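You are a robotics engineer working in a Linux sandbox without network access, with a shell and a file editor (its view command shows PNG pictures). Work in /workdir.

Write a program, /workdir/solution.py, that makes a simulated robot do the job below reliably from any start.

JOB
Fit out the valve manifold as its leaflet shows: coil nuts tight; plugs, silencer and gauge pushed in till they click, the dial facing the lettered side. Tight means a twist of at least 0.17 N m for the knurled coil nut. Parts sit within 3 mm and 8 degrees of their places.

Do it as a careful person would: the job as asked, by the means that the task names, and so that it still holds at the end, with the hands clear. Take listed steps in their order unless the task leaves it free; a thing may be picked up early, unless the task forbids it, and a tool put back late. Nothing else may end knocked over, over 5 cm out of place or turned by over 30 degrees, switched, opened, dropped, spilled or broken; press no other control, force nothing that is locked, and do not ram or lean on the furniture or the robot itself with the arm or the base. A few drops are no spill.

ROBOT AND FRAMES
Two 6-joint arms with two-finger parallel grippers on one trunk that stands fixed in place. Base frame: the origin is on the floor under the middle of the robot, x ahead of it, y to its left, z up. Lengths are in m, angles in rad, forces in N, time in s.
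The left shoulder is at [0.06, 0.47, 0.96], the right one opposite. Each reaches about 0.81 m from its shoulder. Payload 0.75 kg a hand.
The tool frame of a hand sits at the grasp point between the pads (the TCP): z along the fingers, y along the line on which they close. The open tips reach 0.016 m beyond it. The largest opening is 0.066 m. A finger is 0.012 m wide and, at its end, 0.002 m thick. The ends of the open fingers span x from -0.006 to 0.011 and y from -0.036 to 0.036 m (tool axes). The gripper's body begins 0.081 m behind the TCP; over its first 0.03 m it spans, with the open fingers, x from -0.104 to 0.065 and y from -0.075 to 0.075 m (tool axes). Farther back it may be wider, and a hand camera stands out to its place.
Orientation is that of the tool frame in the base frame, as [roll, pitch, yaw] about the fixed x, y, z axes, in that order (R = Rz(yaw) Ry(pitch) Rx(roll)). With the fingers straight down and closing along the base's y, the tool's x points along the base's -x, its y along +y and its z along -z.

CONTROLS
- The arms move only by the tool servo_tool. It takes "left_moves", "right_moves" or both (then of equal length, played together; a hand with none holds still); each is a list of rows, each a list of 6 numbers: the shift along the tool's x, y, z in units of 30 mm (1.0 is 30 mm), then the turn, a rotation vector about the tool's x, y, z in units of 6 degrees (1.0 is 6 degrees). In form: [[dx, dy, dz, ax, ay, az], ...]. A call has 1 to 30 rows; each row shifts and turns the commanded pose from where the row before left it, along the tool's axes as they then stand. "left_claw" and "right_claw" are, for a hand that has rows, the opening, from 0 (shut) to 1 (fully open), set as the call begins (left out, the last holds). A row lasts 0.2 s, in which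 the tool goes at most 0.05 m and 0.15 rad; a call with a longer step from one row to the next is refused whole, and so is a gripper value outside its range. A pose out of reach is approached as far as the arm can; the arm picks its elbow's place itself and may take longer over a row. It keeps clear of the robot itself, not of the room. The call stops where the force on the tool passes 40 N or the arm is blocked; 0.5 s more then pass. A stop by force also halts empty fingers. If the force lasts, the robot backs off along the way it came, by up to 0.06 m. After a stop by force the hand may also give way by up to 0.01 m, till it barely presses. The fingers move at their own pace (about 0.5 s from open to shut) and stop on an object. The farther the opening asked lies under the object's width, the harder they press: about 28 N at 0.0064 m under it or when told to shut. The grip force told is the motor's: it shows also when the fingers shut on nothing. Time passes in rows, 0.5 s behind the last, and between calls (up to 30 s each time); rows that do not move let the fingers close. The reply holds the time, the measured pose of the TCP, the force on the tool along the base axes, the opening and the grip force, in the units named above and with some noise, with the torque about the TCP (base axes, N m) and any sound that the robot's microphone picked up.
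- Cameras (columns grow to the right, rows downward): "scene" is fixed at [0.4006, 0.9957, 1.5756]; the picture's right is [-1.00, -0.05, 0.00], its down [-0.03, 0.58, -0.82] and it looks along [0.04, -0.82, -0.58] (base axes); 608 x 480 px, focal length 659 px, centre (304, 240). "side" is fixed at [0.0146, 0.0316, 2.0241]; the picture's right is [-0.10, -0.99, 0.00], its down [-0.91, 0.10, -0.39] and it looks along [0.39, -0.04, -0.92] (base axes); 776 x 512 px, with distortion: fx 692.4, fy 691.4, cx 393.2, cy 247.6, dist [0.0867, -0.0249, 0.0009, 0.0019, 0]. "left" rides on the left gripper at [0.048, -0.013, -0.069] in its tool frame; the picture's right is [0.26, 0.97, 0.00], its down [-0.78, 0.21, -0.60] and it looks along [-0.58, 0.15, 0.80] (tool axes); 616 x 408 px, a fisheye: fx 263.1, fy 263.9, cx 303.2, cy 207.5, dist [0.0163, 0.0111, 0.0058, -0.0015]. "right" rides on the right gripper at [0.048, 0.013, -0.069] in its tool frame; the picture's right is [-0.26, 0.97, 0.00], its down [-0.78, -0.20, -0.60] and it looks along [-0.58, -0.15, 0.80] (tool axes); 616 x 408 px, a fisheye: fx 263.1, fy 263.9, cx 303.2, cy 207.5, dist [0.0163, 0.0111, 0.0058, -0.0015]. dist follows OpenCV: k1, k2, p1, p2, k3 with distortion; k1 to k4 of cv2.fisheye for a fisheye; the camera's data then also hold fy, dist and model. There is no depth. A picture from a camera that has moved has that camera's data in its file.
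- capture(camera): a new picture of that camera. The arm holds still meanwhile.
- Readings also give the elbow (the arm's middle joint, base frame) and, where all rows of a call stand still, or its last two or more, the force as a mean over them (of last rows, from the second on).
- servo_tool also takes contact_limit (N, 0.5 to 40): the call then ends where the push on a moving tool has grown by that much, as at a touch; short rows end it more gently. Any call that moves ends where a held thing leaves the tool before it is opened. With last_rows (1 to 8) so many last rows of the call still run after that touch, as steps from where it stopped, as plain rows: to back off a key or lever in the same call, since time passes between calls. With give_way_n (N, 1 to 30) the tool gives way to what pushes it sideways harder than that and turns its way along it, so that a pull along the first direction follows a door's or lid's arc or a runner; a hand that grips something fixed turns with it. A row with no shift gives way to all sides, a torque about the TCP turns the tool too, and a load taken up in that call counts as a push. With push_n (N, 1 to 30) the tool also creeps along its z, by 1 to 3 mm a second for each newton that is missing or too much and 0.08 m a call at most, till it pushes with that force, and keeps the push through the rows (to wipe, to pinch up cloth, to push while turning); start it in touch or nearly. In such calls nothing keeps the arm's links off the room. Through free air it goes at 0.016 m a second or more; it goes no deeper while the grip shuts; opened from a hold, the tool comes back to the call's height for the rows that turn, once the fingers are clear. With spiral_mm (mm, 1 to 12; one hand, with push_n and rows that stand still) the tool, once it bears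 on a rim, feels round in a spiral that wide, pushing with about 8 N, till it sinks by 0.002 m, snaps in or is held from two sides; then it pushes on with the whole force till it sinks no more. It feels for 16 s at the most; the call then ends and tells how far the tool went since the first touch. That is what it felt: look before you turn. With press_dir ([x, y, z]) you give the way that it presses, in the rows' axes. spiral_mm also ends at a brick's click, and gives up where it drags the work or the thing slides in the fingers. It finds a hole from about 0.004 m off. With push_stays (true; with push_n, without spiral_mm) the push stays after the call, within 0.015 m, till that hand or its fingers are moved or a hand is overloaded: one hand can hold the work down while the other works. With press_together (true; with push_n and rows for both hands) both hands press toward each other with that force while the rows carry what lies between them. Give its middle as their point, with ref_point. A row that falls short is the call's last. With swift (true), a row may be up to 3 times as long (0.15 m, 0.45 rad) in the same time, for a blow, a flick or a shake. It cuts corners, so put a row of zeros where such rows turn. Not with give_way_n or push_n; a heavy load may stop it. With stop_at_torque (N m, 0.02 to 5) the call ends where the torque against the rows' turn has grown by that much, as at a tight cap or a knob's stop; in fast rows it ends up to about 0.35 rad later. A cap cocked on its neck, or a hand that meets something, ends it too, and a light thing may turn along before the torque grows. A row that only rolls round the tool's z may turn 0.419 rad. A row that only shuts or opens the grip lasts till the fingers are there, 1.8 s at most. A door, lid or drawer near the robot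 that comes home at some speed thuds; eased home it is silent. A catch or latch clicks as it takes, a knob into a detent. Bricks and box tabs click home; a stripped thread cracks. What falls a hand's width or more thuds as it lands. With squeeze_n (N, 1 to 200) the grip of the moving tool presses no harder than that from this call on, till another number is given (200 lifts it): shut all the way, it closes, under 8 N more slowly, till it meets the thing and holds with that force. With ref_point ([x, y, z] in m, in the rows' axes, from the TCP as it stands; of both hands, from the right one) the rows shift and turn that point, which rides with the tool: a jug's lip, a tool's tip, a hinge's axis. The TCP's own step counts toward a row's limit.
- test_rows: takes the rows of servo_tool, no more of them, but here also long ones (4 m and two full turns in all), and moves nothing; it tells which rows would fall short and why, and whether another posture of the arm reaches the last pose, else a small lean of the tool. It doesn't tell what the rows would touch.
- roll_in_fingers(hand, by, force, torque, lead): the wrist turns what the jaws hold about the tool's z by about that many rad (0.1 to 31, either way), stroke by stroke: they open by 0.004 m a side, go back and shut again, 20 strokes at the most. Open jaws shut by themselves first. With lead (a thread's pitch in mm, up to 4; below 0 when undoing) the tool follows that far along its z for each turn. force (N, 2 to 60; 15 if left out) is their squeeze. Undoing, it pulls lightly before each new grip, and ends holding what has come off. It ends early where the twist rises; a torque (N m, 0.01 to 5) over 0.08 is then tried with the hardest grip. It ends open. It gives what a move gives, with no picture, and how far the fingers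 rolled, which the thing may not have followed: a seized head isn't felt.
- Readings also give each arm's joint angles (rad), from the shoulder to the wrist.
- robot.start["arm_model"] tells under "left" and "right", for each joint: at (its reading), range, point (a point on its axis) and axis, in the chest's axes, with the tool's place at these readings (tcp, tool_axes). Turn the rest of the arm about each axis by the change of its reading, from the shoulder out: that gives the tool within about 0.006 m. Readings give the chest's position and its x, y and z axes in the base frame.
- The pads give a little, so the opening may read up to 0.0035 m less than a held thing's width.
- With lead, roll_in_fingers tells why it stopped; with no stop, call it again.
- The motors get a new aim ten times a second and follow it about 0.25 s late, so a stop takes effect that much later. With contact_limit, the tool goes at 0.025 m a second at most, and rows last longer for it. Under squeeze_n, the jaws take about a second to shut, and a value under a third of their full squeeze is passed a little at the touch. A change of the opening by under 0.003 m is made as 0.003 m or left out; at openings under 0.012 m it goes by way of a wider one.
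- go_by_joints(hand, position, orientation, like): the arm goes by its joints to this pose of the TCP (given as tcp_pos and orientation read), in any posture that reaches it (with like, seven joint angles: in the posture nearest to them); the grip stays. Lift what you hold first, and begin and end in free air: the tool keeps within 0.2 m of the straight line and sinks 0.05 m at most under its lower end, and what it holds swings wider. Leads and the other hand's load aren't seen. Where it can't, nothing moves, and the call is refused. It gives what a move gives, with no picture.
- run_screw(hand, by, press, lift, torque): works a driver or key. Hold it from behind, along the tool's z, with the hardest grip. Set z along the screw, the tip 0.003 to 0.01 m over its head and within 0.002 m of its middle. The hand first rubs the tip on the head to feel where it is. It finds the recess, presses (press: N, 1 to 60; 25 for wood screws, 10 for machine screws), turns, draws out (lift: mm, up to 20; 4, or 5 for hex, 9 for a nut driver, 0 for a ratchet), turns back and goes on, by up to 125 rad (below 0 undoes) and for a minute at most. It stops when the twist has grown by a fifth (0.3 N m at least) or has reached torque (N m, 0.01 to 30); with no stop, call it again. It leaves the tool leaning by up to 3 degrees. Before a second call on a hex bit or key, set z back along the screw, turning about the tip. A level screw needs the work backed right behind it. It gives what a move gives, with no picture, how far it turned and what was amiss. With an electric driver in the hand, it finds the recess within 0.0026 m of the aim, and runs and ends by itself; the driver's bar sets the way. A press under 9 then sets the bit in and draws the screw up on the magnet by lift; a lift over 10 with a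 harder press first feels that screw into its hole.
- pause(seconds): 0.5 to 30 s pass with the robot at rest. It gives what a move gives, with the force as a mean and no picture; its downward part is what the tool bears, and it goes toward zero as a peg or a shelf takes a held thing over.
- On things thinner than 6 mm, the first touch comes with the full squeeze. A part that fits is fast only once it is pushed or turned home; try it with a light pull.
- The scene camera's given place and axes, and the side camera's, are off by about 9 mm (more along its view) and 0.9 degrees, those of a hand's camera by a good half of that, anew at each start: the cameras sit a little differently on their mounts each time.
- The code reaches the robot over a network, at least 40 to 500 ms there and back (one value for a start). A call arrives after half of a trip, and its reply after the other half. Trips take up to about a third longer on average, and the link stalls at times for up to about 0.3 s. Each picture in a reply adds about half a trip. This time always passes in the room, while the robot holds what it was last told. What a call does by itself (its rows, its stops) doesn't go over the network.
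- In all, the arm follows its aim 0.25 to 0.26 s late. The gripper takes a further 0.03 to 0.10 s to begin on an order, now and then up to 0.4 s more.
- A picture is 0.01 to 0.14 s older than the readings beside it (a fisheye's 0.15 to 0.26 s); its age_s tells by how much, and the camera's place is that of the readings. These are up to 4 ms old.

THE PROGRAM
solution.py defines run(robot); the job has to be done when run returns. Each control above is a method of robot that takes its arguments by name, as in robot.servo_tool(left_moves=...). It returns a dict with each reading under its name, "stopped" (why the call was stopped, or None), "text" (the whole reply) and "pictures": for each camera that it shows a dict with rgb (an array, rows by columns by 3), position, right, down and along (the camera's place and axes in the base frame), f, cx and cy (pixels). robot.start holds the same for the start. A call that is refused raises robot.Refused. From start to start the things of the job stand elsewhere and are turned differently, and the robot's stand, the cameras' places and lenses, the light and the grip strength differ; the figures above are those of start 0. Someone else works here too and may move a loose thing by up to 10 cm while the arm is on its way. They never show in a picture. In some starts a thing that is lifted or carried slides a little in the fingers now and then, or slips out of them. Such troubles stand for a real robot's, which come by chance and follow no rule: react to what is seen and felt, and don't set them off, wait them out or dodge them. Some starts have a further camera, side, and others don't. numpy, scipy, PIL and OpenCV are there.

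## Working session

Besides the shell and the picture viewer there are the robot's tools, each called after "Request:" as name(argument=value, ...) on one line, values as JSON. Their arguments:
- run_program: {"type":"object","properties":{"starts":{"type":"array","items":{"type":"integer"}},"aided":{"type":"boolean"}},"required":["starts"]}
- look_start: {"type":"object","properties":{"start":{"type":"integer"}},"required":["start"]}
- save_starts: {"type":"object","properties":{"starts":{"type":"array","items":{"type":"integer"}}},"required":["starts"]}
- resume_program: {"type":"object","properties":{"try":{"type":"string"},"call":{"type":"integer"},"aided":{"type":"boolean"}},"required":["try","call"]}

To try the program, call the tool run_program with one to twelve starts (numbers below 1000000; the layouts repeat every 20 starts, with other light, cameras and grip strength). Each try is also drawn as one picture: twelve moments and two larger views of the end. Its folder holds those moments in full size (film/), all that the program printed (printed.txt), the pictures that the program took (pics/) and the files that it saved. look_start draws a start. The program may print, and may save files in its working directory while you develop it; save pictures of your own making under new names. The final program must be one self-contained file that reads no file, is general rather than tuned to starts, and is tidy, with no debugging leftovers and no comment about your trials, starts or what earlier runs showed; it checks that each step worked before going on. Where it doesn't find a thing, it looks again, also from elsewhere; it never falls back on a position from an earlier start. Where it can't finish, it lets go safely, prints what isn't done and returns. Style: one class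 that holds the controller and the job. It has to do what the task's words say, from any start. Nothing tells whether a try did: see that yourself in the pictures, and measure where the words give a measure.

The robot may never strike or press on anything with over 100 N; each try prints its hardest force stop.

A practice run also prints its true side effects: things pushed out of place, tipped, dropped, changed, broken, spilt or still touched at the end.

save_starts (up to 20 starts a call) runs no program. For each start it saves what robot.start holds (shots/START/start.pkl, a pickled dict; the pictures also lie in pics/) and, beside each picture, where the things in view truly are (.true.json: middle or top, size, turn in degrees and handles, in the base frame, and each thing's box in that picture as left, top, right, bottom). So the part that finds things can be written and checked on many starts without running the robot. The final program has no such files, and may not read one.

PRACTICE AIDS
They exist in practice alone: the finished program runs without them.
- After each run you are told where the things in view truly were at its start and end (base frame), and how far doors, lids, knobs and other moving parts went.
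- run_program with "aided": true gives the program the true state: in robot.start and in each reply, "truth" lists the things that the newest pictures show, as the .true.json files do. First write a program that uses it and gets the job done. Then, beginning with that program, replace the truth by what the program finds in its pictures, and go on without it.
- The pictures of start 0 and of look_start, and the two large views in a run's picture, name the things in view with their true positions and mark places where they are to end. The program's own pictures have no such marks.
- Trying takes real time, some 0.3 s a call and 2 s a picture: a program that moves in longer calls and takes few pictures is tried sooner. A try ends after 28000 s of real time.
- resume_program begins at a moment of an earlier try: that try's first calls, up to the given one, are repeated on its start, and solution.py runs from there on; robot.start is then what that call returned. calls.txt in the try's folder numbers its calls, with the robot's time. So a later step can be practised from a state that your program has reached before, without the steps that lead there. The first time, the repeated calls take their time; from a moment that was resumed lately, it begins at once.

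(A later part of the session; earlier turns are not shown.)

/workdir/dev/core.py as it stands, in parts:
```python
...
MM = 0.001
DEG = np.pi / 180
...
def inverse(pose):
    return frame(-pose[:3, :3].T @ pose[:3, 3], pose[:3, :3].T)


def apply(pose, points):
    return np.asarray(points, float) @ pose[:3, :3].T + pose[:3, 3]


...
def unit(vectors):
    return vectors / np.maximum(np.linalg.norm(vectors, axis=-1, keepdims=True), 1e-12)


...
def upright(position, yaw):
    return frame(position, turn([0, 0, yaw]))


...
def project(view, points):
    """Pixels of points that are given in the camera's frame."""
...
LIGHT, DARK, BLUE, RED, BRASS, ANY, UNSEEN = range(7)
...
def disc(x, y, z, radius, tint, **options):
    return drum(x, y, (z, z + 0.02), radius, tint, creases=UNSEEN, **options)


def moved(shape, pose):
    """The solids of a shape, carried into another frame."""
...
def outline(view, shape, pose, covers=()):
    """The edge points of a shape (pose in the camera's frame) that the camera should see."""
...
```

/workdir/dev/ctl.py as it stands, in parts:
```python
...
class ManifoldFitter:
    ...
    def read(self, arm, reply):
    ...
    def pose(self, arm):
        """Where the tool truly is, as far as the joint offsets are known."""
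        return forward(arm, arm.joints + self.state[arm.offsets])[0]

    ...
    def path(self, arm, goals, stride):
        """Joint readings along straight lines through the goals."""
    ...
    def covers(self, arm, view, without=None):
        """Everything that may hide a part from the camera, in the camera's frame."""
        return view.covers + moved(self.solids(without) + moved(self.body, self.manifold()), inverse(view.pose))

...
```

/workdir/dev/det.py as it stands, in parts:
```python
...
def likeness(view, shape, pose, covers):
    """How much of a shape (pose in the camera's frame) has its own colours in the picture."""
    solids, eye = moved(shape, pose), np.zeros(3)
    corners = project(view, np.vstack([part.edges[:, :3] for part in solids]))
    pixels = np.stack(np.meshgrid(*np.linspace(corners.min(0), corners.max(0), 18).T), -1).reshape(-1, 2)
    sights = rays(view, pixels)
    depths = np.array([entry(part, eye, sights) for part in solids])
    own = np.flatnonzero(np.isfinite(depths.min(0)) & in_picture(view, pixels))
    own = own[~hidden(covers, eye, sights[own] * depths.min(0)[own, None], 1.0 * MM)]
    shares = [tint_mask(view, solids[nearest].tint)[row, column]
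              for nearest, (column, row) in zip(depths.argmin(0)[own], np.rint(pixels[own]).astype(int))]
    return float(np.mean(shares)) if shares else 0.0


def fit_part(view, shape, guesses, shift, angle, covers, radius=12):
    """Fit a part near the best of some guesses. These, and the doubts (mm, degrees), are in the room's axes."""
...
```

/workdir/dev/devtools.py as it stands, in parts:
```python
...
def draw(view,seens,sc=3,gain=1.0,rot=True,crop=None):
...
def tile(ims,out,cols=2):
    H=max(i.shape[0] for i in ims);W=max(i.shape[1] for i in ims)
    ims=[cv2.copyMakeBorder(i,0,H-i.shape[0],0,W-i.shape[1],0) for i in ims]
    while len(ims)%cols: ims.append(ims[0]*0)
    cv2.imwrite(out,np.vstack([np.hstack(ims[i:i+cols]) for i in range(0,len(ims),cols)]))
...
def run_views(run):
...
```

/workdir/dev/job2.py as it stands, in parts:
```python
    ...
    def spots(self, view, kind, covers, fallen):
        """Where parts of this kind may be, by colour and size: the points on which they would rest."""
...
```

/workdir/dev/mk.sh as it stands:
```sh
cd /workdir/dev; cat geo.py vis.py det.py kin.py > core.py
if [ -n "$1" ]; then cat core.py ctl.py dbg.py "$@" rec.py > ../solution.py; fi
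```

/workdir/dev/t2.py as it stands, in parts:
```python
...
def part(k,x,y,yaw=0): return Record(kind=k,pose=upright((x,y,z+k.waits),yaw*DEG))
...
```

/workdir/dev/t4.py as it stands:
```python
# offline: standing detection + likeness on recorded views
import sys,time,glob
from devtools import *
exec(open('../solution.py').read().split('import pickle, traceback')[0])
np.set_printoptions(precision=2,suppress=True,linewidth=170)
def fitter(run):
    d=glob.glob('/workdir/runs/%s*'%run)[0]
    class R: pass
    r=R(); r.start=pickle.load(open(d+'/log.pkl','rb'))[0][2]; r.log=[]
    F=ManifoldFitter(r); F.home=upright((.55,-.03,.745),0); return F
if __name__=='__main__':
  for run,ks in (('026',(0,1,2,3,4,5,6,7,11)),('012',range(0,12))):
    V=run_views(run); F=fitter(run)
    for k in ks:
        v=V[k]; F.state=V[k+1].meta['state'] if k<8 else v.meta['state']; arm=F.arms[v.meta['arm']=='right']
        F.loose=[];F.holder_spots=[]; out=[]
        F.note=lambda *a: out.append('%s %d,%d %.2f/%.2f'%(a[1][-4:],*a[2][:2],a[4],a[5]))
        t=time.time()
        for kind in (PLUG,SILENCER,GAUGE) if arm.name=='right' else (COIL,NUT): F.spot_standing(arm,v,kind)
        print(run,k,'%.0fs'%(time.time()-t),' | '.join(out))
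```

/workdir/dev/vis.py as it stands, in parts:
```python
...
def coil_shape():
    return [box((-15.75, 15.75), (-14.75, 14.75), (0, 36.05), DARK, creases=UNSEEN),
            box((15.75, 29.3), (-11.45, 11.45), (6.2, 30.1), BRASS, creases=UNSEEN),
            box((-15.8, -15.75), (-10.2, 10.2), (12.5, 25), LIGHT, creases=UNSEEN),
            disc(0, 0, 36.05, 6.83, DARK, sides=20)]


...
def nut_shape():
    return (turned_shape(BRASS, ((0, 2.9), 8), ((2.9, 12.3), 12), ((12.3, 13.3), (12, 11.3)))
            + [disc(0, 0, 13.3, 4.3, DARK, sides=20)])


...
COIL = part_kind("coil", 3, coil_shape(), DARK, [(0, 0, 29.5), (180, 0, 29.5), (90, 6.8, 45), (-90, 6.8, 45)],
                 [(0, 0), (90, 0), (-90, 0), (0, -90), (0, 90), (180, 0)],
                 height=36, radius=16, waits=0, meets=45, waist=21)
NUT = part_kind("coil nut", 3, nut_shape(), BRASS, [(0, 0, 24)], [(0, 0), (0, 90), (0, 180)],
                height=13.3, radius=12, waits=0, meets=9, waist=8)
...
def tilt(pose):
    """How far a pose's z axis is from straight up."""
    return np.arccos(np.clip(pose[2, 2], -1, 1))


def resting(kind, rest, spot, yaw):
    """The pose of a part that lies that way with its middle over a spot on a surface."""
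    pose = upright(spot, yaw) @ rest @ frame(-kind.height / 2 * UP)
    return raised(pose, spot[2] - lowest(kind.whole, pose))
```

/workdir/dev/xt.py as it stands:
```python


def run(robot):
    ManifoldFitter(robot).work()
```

View /tmp/m.png

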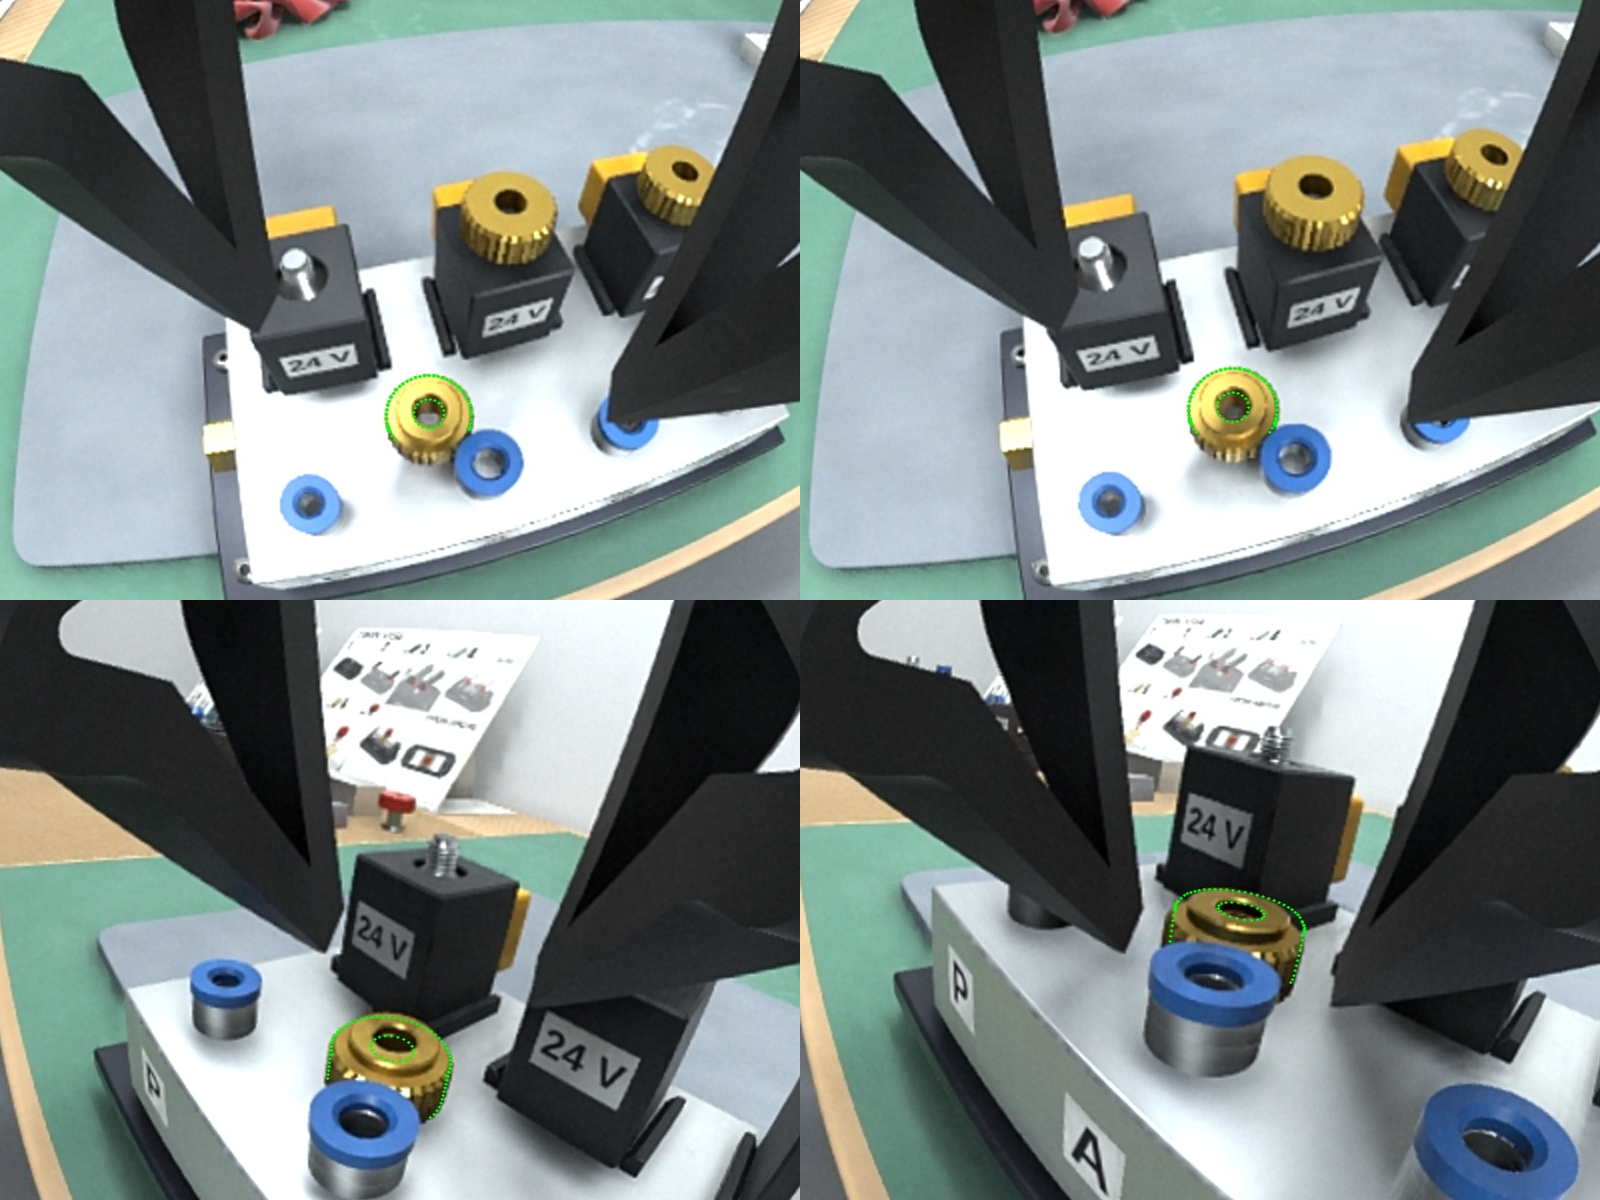

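```bash
cd /workdir/dev; python3 - <<'E'
s=open('vis.py').read()
s=s.replace('''            + [disc(0, 0, 13.3, 4.3, DARK, sides=20)])''','''            + [disc(0, 0, -0.02, 7.9, ANY, sides=48), disc(0, 0, -0.04, 4.3, DARK, sides=20),
               disc(0, 0, 13.3, 4.3, DARK, sides=20)])''')
s=s.replace('''            disc(0, 0, 36.05, 6.83, DARK, sides=20)]''','''            disc(0, 0, -0.02, 6.83, DARK, sides=20), disc(0, 0, 36.05, 6.83, DARK, sides=20)]''')
open('vis.py','w').write(s)
s=open('det.py').read()
s=s.replace("    solids, eye = moved(shape, pose), np.zeros(3)\n","    solids, eye = moved([part for part in shape if part.tint < ANY], pose), np.zeros(3)\n")
open('det.py','w').write(s)
E
sh mk.sh job1.py job2.py xt.py
cat > /tmp/h.py <<'E'
import sys,re; sys.path.insert(0,'/workdir/dev')
from t4 import *
V={v.meta['i']:v for v in run_views('028')}; F=fitter('028'); ims=[]; prof=[]
ys=np.arange(12,-12.01,-.25); zs=np.arange(28,8,-.25)
G=np.stack([np.full((len(zs),len(ys)),-15.8),*np.meshgrid(ys,zs)],-1)*MM
cases=[(57,(571,130,745),-80),(57,(572,197,745),-8),(57,(572,263,745),70),(59,(572,130,747),-80),(61,(572,130,747),-80),(75,(572,197,747),-8),(75,(572,263,747),70),(77,(531,165,747),85),(79,(531,165,747),85),(85,(531,167,747),85),(99,(428,51,787),0),(126,(572,263,747),70),(128,(572,263,747),70),(140,(428,164,787),0),(140,(428,108,787),0)]
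for i,p,yaw in cases:
    v=V[i]; f=fit_part(v,COIL.shape,[upright(np.array(p)*MM,yaw*DEG)],(8,8,3),(1,1,8),v.covers,24)
    T=inverse(v.pose)@f.pose; px=project(v,apply(T,G)).astype(np.float32)
    im=cv2.remap(v.grey,px,None,cv2.INTER_LINEAR); im=im/np.percentile(im,97)*230
    eye=inverse(T)[:3,3]-np.array([-15.8,0,18])*MM
    im=cv2.resize(np.clip(im,0,255).astype(np.uint8),None,fx=3,fy=3)
    cv2.putText(im,'%d s%.2f g%.0f d%.0f'%(i,f.support,np.degrees(np.arcsin(-unit(eye)[0])),np.linalg.norm(eye)*1000),(3,15),0,.5,255,1); ims.append(cv2.cvtColor(im,cv2.COLOR_GRAY2BGR))
tile(ims,'/tmp/m.png',5)
v=[v for i,v in V.items() if i>364][3]
for i,v in V.items():
    if 364<i<385:
        F.state=v.meta['state']; F.fitted=F.seats[:5]; F.loose=[]; cov=F.covers(F.arms[0],v)
        sp=F.spots(v,NUT,cov,True)
        for foot in sp[:1]:
            out=[]
            for rest in NUT.rests[::2]:
                f=fit_part(v,NUT.whole,[resting(NUT,rest,foot,0)],(15,15,5),(6,6,15),cov,20)
                out.append('%s t%.0f s%.2f n%d m%.2f'%(np.round(f.pose[:3,3]*1000),tilt(f.pose)/DEG,f.support,f.count,getattr(f,'merit',0)))
            print(i,np.round(v.pose[2,3],2),' | '.join(out))
for i in (143,203,211,213,215,279):
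    v=V[i]; F.state=v.meta['state']; F.fitted=F.seats[:3]; cov=F.covers(F.arms[0],v)
    for foot in F.spots(v,NUT,cov,True)[:2]:
            out=[]
            for rest in NUT.rests[::2]:
                f=fit_part(v,NUT.whole,[resting(NUT,rest,foot,0)],(15,15,5),(6,6,15),cov,20)
                out.append('%s t%.0f s%.2f n%d m%.2f'%(np.round(f.pose[:3,3]*1000),tilt(f.pose)/DEG,f.support,f.count,getattr(f,'merit',0)))
            print(i,np.round(v.pose[2,3],2),' | '.join(out))
E
python3 /tmp/h.py
```

```text
368 1.0 [394. 136. 781.] t7 s0.94 n81 m2.75 | [394. 137. 799.] t178 s0.88 n104 m2.76
370 0.94 [394. 137. 782.] t2 s0.90 n102 m2.71 | [393. 137. 798.] t176 s0.65 n109 m1.98
374 0.99 [394. 136. 782.] t7 s0.95 n74 m2.72 | [393. 137. 799.] t178 s0.75 n115 m2.34
376 0.93 [394. 137. 782.] t1 s0.88 n99 m2.77 | [394. 137. 797.] t177 s0.67 n113 m2.18
380 0.99 [394. 135. 782.] t7 s0.96 n74 m2.76 | [393. 136. 800.] t179 s0.74 n116 m2.37
382 0.93 [394. 137. 783.] t1 s0.87 n97 m2.67 | [393. 137. 798.] t175 s0.66 n116 m2.12
143 0.86 [493. 260. 749.] t1 s0.96 n91 m2.94 | [493. 259. 766.] t177 s0.74 n154 m2.48
143 0.86 [493. 195. 749.] t1 s0.96 n101 m3.02 | [493. 195. 763.] t174 s0.65 n156 m2.23
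203 0.87 [492. 195. 748.] t0 s0.91 n133 m3.06 | [492. 196. 763.] t177 s0.57 n166 m2.02
203 0.87 [489. 263. 742.] t8 s0.90 n82 m2.65 | [492. 260. 763.] t175 s0.49 n93 m1.49
211 1.0 [496. 261. 743.] t1 s0.92 n132 m3.03 | [496. 261. 761.] t171 s0.47 n184 m1.63
211 1.0 [490. 198. 744.] t0 s0.92 n132 m3.00 | [490. 197. 761.] t171 s0.47 n187 m1.65
213 0.9 [488. 199. 748.] t1 s0.87 n137 m2.94 | [488. 199. 761.] t172 s0.62 n162 m2.18
213 0.9 [493. 261. 748.] t0 s0.97 n104 m2.97 | [493. 261. 763.] t178 s0.59 n147 m1.95
215 0.87 [487. 199. 748.] t0 s0.92 n133 m3.11 | [488. 199. 763.] t176 s0.58 n165 m2.05
215 0.87 [491. 261. 745.] t4 s0.83 n94 m2.56 | [492. 261. 761.] t171 s0.64 n122 m2.08
279 0.86 [492. 261. 749.] t0 s0.98 n133 m3.28 | [492. 261. 764.] t176 s0.69 n165 m2.45
279 0.86 [438. 195. 785.] t2 s0.02 n74 m0.04 | [440. 191. 800.] t178 s0.03 n104 m0.05
```

View /tmp/m.png

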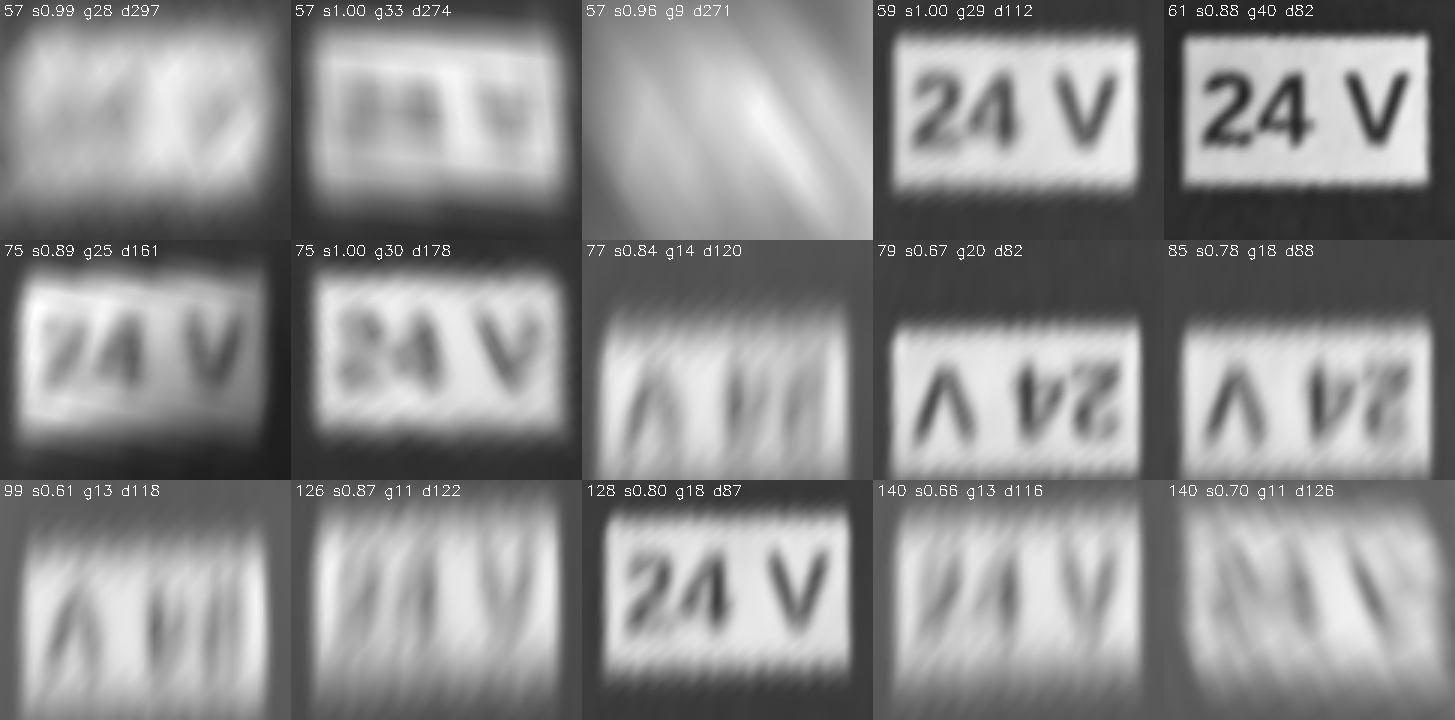

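```bash
cd /workdir/dev; cat > /tmp/h.py <<'E'
import sys,re; sys.path.insert(0,'/workdir/dev')
from t4 import *
V={v.meta['i']:v for v in run_views('028')}; F=fitter('028'); ims=[]
print([i for i in V if i>364])
for i in (370,376,382,):
    v=V[i]; F.state=v.meta['state']; F.fitted=F.seats[:5]; F.loose=[]; cov=F.covers(F.arms[0],v)
    foot=F.spots(v,NUT,cov,True)[0]
    f=fit_part(v,NUT.whole,[resting(NUT,NUT.rests[2],foot,0)],(15,15,5),(6,6,15),v.covers,20)
    print(f.support,f.pose[:3,3])
    s=outline(v,NUT.whole,inverse(v.pose)@f.pose,v.covers)
    ims.append(draw(v,[s],sc=9,crop=8)); s.tints=s.tints[:0]; ims.append(draw(v,[s],sc=9,crop=8))
for i in (213,215,279):
    v=V[i]; F.state=v.meta['state']; F.fitted=F.seats[:3]; cov=F.covers(F.arms[0],v)
    foot=F.spots(v,NUT,cov,True)[0]
    f=fit_part(v,NUT.whole,[resting(NUT,NUT.rests[0],foot,0)],(15,15,5),(6,6,15),v.covers,20)
    s=outline(v,NUT.whole,inverse(v.pose)@f.pose,v.covers); s.tints=s.tints[:0]
    if i!=215: ims.append(draw(v,[s],sc=6,crop=5))
tile(ims,'/tmp/m.png',4)
E
python3 /tmp/h.py
```

```text
[366, 368, 370, 374, 376, 380, 382, 386, 388, 392, 394, 396, 398, 402, 404, 408, 410, 414, 416, 420, 422, 426, 428]
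0.7183334231376648 [0.39 0.14 0.8 ]
0.654431939125061 [0.39 0.14 0.8 ]
0.677158534526825 [0.39 0.14 0.8 ]
```

View /tmp/m.png

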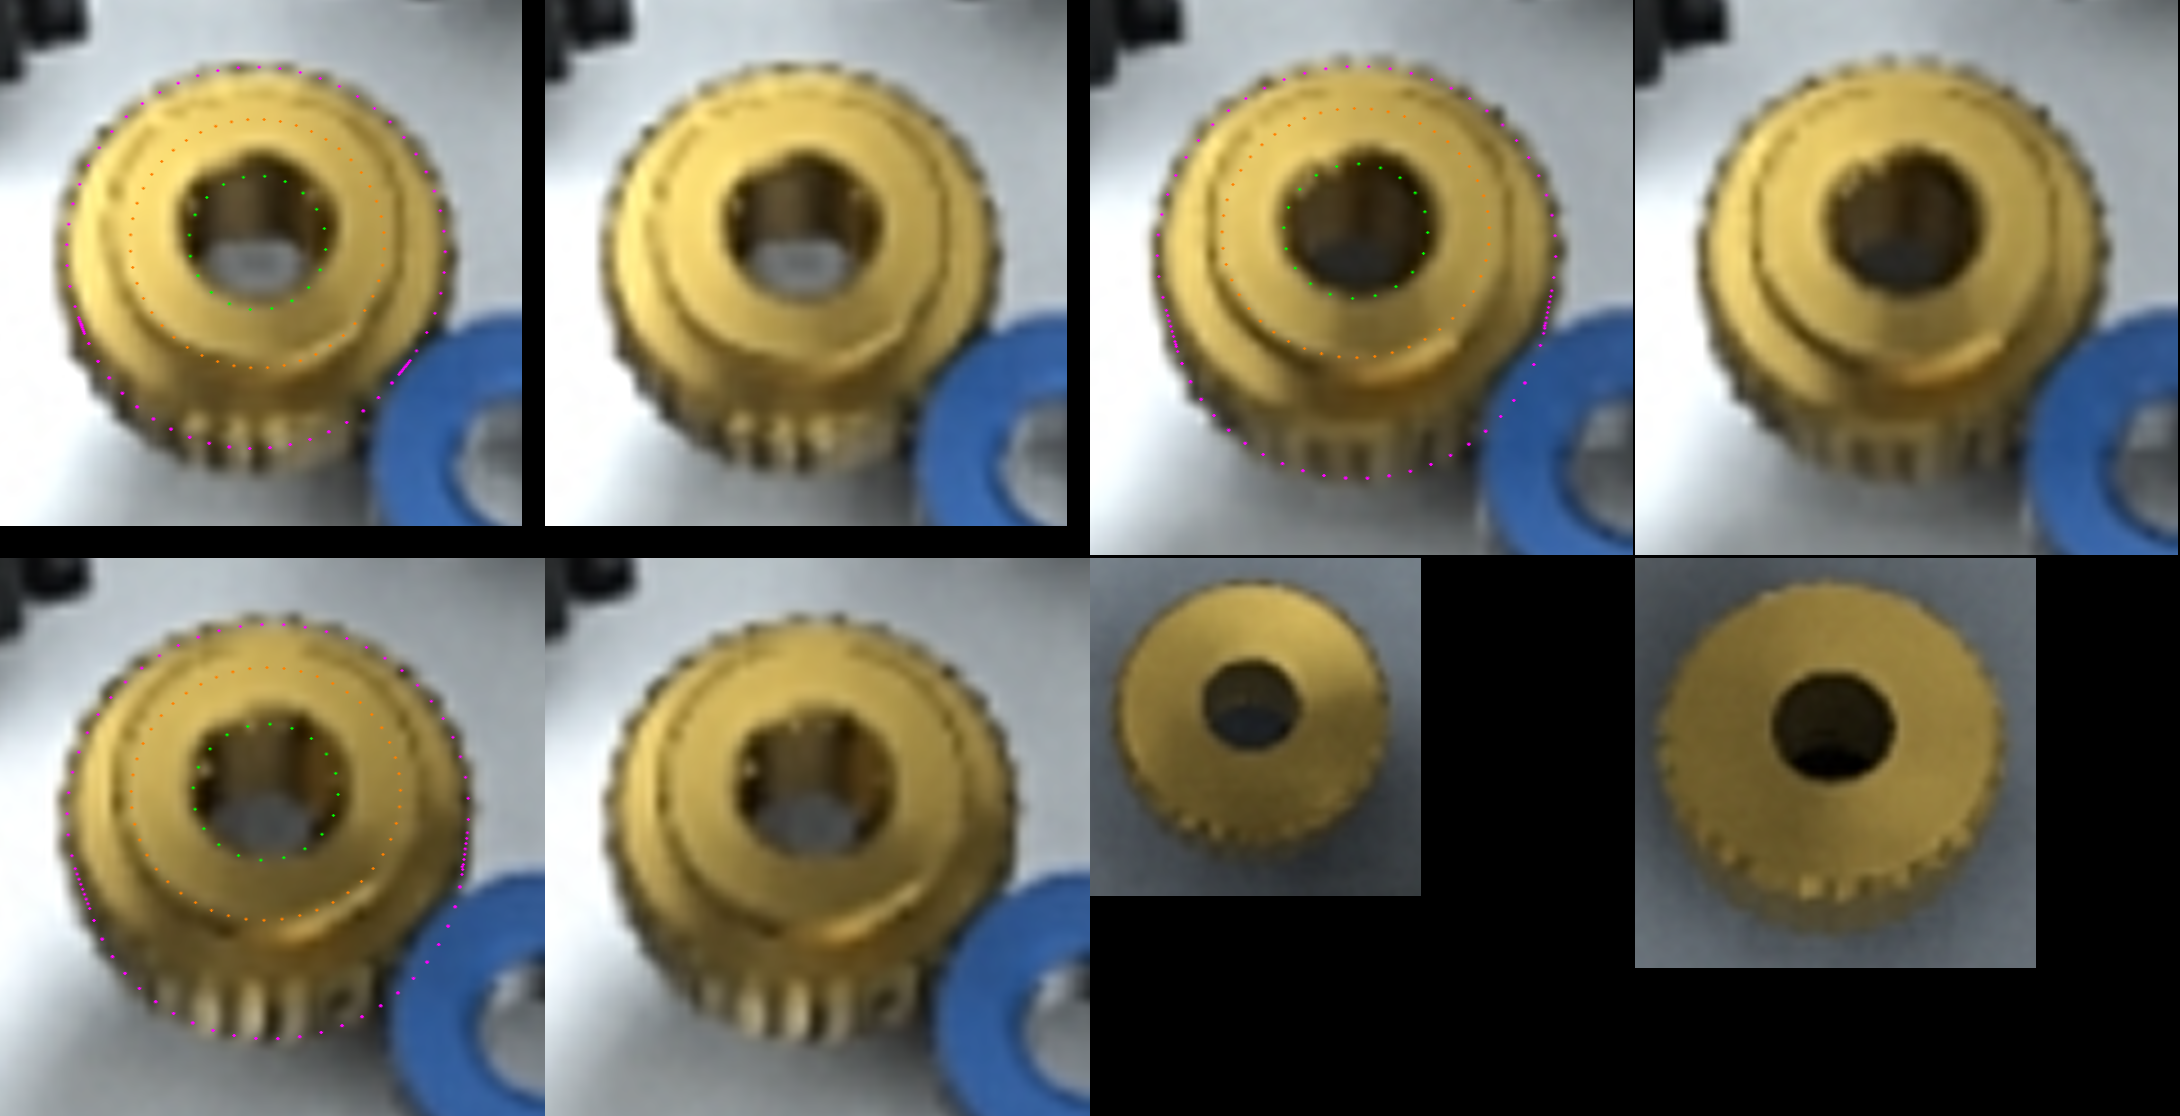

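```bash
cd /workdir/dev; wc -l *.py *.sh; cat mk.sh res.sh sum.sh sh.sh; cat geo.py
```

```text
    22 a10.py
    16 a2.py
     7 a3.py
    22 a4.py
    19 a5.py
     9 a6.py
     9 a7.py
    16 a8.py
    44 a9.py
    24 armerr.py
    22 armerr2.py
    22 b.py
    36 ba0.py
   665 core.py
   232 ctl.py
    48 dbg.py
   115 det.py
    61 devtools.py
    29 e1.py
    22 e2.py
    24 e3.py
    18 e4.py
    77 explib.py
    25 fing0.py
    62 fing1.py
    25 fitm.py
    48 fitp.py
   276 geo.py
   127 job1.py
   469 job2.py
    71 kin.py
    14 mont.py
    18 rec.py
    18 t1.py
    24 t2.py
    27 t3.py
    20 t4.py
   203 vis.py
    60 x1.py
    32 x2.py
    30 x3.py
    53 x4.py
    23 x5.py
    27 xh.py
     4 xt.py
    15 zoom.py
     2 mk.sh
     7 res.sh
     2 sh.sh
     2 sum.sh
  3243 total
cd /workdir/dev; cat geo.py vis.py det.py kin.py > core.py
if [ -n "$1" ]; then cat core.py ctl.py dbg.py "$@" rec.py > ../solution.py; fi
# usage: res.sh RUN CHECKPOINT BODYFILE files...   (BODYFILE: body of run(), with `self`)
cd /workdir/dev
run=$1; ck=$2; body=$3; shift 3
{ echo; echo; echo "def run(robot):"; echo "    self = ManifoldFitter.restore(robot, '$(base64 -w0 ../runs/$run/ck_$ck.pkl)')"; echo "    left, right = self.arms"; sed 's/^/    /' $body; } > /tmp/tail.py
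sh mk.sh "$@" /tmp/tail.py
python3 -c "import ast;ast.parse(open('/workdir/solution.py').read())"
grep "CHECKPOINT $ck " ../runs/$run/printed.txt
# short summary of a run
grep -h "^plan\|SEATED\|CHECKPOINT\|^coil.*:\|^plug.*:\|^silencer.*:\|^gauge.*:\|Error\|Trouble\|not done\|pick miss\|heard" /workdir/runs/$1*/printed.txt | sed 's/^ \(#[0-9]*\[[0-9]*\]\).*heard/ \1 heard/' | cut -c1-${2:-100}
# show a run's printout
grep -v "^absorb\|^mount\|^ *$\|^----" /workdir/runs/$1*/printed.txt | sed -n "${2:-1,\$}p" | cut -c1-${3:-140}
"""Fit out a valve manifold: coils, coil nuts, blanking plugs, silencer and gauge."""
from collections import Counter
from itertools import permutations
from types import SimpleNamespace as Record

import cv2
import numpy as np
from scipy.ndimage import map_coordinates
from scipy.spatial.transform import Rotation

MM = 0.001
DEG = np.pi / 180
UP = np.array([0.0, 0.0, 1.0])
YAWS = np.arange(24) * 15 * DEG


# ---------------------------------------------------------------- rigid motions

def turn(vector):
    return cv2.Rodrigues(np.asarray(vector, float))[0]


def turn_of(matrix):
    return Rotation.from_matrix(matrix).as_rotvec()


def frame(position=(0, 0, 0), axes=None):
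    pose = np.eye(4)
    pose[:3, 3] = position
    if axes is not None:
        pose[:3, :3] = axes
    return pose


def inverse(pose):
    return frame(-pose[:3, :3].T @ pose[:3, 3], pose[:3, :3].T)


def apply(pose, points):
    return np.asarray(points, float) @ pose[:3, :3].T + pose[:3, 3]


def nudge(step):
    """The pose that a small shift and turn (six numbers) stand for."""
    return frame(step[:3], turn(step[3:]))


def step_of(pose):
    return np.r_[pose[:3, 3], turn_of(pose[:3, :3])]


def unit(vectors):
    return vectors / np.maximum(np.linalg.norm(vectors, axis=-1, keepdims=True), 1e-12)


def wrap(angle, period=2 * np.pi):
    return (angle + period / 2) % period - period / 2


def heading(pose):
    return np.arctan2(pose[1, 0], pose[0, 0])


def raised(pose, height):
    return frame(height * UP) @ pose


def upright(position, yaw):
    return frame(position, turn([0, 0, yaw]))


def untwisted(pose, like):
    """The pose, turned about its own z axis so as to come nearest to another."""
    return pose @ upright((0, 0, 0), heading(inverse(pose) @ like))


# ---------------------------------------------------------------- pictures

def make_view(picture):
    """A picture with its lens, its reported place and its colour channels."""
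    rgb = np.asarray(picture["rgb"], np.float32)
    red, green, blue = cv2.split(cv2.GaussianBlur(rgb, (0, 0), 0.7))
    grey = (red + green + blue) / 3
    channels = np.stack([grey, -grey, blue - red, red - green, (red + green) / 2 - blue, grey])
    axes = np.array([picture["right"], picture["down"], picture["along"]], float).T
    view = Record(
        rgb=rgb, grey=grey, channels=channels, size=np.array(grey.shape[::-1]),
        focal=np.array([picture["f"], picture.get("fy", picture["f"])]),
        centre=np.array([picture["cx"], picture["cy"]]), model=picture.get("model"),
        dist=np.asarray(picture.get("dist", np.zeros(5)), float),
        pose=frame(picture["position"], Rotation.from_matrix(axes).as_matrix()))
    view.masks = {}
    view.contrast = 0.05 * cv2.GaussianBlur(grey, (0, 0), 2.5) + 2.0
    return view


def project(view, points):
    """Pixels of points that are given in the camera's frame."""
    x, y, z = np.moveaxis(np.asarray(points, float), -1, 0)
    k = view.dist
    if view.model == "fisheye":
        radius = np.maximum(np.hypot(x, y), 1e-12)
        angle = np.arctan2(radius, z)
        a2 = angle ** 2
        scale = angle * (1 + a2 * (k[0] + a2 * (k[1] + a2 * (k[2] + a2 * k[3])))) / radius
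        u, v = x * scale, y * scale
    else:
        x, y = x / np.maximum(z, 1e-3), y / np.maximum(z, 1e-3)
        r2 = np.minimum(x * x + y * y, 1.5)
        scale = 1 + r2 * (k[0] + r2 * (k[1] + r2 * k[4]))
        u = x * scale + 2 * k[2] * x * y + k[3] * (r2 + 2 * x * x)
        v = y * scale + k[2] * (r2 + 2 * y * y) + 2 * k[3] * x * y
    return np.stack([u, v], -1) * view.focal + view.centre


def rays(view, pixels):
    """Unit rays, in the camera's frame, through pixels."""
    aim = (np.asarray(pixels, float) - view.centre) / view.focal
    flat = aim.copy()
    for _ in range(8):
        if view.model == "fisheye":
            angle = np.maximum(np.linalg.norm(flat, axis=-1, keepdims=True), 1e-9)
            ray = np.concatenate([flat * np.sin(angle) / angle, np.cos(angle)], -1)
        else:
            ray = np.concatenate([flat, np.ones_like(flat[..., :1])], -1)
        flat += aim - (project(view, ray) - view.centre) / view.focal
    return unit(ray)


def in_picture(view, pixels, margin=4):
    inside = np.all((pixels > margin) & (pixels < view.size - 1 - margin), axis=-1)
    if view.model == "fisheye":
        inside &= np.linalg.norm(pixels - view.centre, axis=-1) < 1.1 * view.focal[0] - margin
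    return inside


# ---------------------------------------------------------------- shapes

LIGHT, DARK, BLUE, RED, BRASS, ANY, UNSEEN = range(7)


def solid(foot, head, tint, round_sides=False, creases=ANY, spacing=2.0):
    """A convex solid between two outlines (mm), with points along its edges."""
    foot, head = np.asarray(foot, float) * MM, np.asarray(head, float) * MM
    middle = (foot.mean(0) + head.mean(0)) / 2
    following = np.roll(np.arange(len(foot)), -1)
    normals = unit(np.vstack([np.cross(foot[following] - foot + head[following] - head, head - foot),
                              [np.cross(cap[1] - cap[0], cap[2] - cap[1]) for cap in (foot, head)]]))
    anchors = np.vstack([foot, foot[:1], head[:1]])
    normals *= np.sign(np.sum(normals * (anchors - middle), 1))[:, None]
    rows = []
    for i, j in enumerate(following):
        for a, b, other, smooth in ((foot[i], foot[j], -2, False), (head[i], head[j], -1, False),
                                    (foot[j], head[j], j, round_sides)):
            count = int(np.linalg.norm(b - a) / (spacing * MM) + 0.47)
            if other < 0 and round_sides:
                count = max(count, 1)
            for share in (np.arange(count) + 0.5) / max(count, 1):
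                rows.append(np.r_[a + share * (b - a), unit(b - a), normals[i], normals[other],
                                  tint, UNSEEN if smooth else creases])
    planes = np.c_[normals, np.sum(normals * anchors, 1)]
    return Record(edges=np.array(rows).reshape(-1, 14), planes=planes, middle=middle, tint=tint,
                  radius=np.linalg.norm(np.vstack([foot, head]) - middle, axis=1).max())


def box(x, y, z, tint, **options):
    corners = [(x[0], y[0]), (x[1], y[0]), (x[1], y[1]), (x[0], y[1])]
    return solid([c + (z[0],) for c in corners], [c + (z[1],) for c in corners], tint, **options)


def drum(x, y, z, radius, tint, sides=32, lying=False, **options):
    """A cylinder or cone along z; lying, it runs along x, and x is then its height."""
    angles = (np.arange(sides) + 0.5) * 2 * np.pi / sides
    rims = [np.c_[x + r * np.cos(angles), y + r * np.sin(angles), np.full(sides, level)]
            for r, level in zip(np.broadcast_to(radius, 2), z)]
    return solid(*[rim[:, ::-1] if lying else rim for rim in rims], tint, round_sides=sides > 8, **options)


def disc(x, y, z, radius, tint, **options):
    return drum(x, y, (z, z + 0.02), radius, tint, creases=UNSEEN, **options)


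def moved(shape, pose):
    """The solids of a shape, carried into another frame."""
    axes, result = pose[:3, :3], []
    for part in shape:
        edges = part.edges.copy()
        edges[:, :12] = (edges[:, :12].reshape(-1, 3) @ axes.T).reshape(-1, 12)
        edges[:, :3] += pose[:3, 3]
        normals = part.planes[:, :3] @ axes.T
        result.append(Record(edges=edges, planes=np.c_[normals, part.planes[:, 3] + normals @ pose[:3, 3]],
                             middle=apply(pose, part.middle), radius=part.radius, tint=part.tint))
    return result


def entry(part, eye, sights, margin=0.0):
    """At what multiple of each sight from the eye it enters a solid, grown by a margin; infinite if it misses."""
    rate = sights @ part.planes[:, :3].T
    share = (part.planes[:, 3] + margin - part.planes[:, :3] @ eye) / np.where(rate == 0, 1e-12, rate)
    enter = np.where(rate < 0, share, 0).max(1, initial=0)
    return np.where(enter < np.where(rate >= 0, share, np.inf).min(1, initial=np.inf), enter, np.inf)


def hidden(shape, eye, points, margin=-0.05 * MM):
    """Which points the solids, grown by a margin, hide from the eye."""
    result = np.zeros(len(points), bool)
    sights = points - eye
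    directions = unit(sights)
    for part in shape:
        offset = part.middle - eye
        near = np.flatnonzero(~result & (offset @ offset - (directions @ offset) ** 2
                                         < (part.radius + 2 * abs(margin)) ** 2))
        result[near] = entry(part, eye, sights[near], margin) < 1
    return result


def clearance(shape, others, most=10 * MM):
    """About how far two groups of solids stay apart, up to the most that matters."""
    gap = most
    for one in shape:
        for other in others:
            if np.linalg.norm(one.middle - other.middle) - one.radius - other.radius < gap:
                gap = min(gap, *[(a.edges[::2, :3] @ b.planes[:, :3].T - b.planes[:, 3]).max(1).min()
                                 for a, b in ((one, other), (other, one))])
    return gap


def outline(view, shape, pose, covers=()):
    """The edge points of a shape (pose in the camera's frame) that the camera should see."""
    eye = inverse(pose)[:3, 3]
    edges = np.vstack([part.edges for part in shape])
    first = np.sum(edges[:, 6:9] * (eye - edges[:, :3]), 1) > 0
    second = np.sum(edges[:, 9:12] * (eye - edges[:, :3]), 1) > 0
    tints = np.where(first & second, edges[:, 13], edges[:, 12]).astype(int)
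    keep = np.flatnonzero((first | second) & (tints != UNSEEN))
    keep = keep[in_picture(view, project(view, apply(pose, edges[keep, :3])))]
    keep = keep[~hidden(shape, eye, edges[keep, :3])]
    keep = keep[~hidden(covers, np.zeros(3), apply(pose, edges[keep, :3]), 1.0 * MM)]
    edges, tints = edges[keep], tints[keep]
    points = edges[:, :3]
    pixels = project(view, apply(pose, points))
    along = unit(project(view, apply(pose, points + 0.1 * MM * edges[:, 3:6])) - pixels)
    outward = project(view, apply(pose, points + 0.1 * MM * (edges[:, 6:9] + edges[:, 9:12]))) - pixels
    normals = along[:, ::-1] * [1, -1]
    normals *= np.where(np.sum(normals * outward, 1) < 0, -1, 1)[:, None]
    distinct = np.ones(len(points), bool)
    for tint in (RED, BRASS):
        own = np.flatnonzero(tints == tint)
        if len(own):
            beyond = eye + 2 * rays(view, pixels[own] + 1.5 * normals[own]) @ pose[:3, :3]
            distinct[own] = ~hidden([part for part in shape if part.tint == tint], eye, beyond)
    return Record(points=points[distinct], pixels=pixels[distinct], normals=normals[distinct], tints=tints[distinct])


def edge_strength(view, seen, offsets):
    """How well the picture shows each expected edge, at offsets along its normal."""
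    spots = seen.pixels[:, None] + seen.normals[:, None] * np.r_[offsets - 0.75, offsets + 0.75][:, None]
    layers = np.broadcast_to(seen.tints[:, None], spots.shape[:2])
    values = map_coordinates(view.channels, [layers, spots[..., 1], spots[..., 0]], order=1, mode="nearest")
    drop = values[:, :len(offsets)] - values[:, len(offsets):]
    drop = np.where(layers[:, :1] == ANY, np.abs(drop), drop)
    return drop / map_coordinates(view.contrast, seen.pixels.T[::-1], order=1, mode="nearest")[:, None]


def match_edges(view, seen, reach):
    """For each expected edge point: how far off the picture's edge lies, and how clear it is."""
    offsets = np.arange(-reach - 0.5, reach + 0.51, 0.5)
    strength = edge_strength(view, seen, offsets)
    inner = strength[:, 1:-1]
    peaks = (inner >= strength[:, :-2]) & (inner > strength[:, 2:]) & (inner > 0.7)
    merit = np.where(peaks, np.sqrt(np.abs(inner)) * np.exp(-0.5 * (offsets[1:-1] / reach) ** 2), 0)
    best = merit.argmax(1) + 1
    index = np.arange(len(best))
    before, top, after = (strength[index, best + k] for k in (-1, 0, 1))
    fine = 0.25 * (before - after) / np.minimum(before - 2 * top + after, -1e-6)
    return offsets[best] + np.clip(fine, -0.25, 0.25), np.where(merit.max(1) > 0, np.clip(top / 3, 0, 1), 0)
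```

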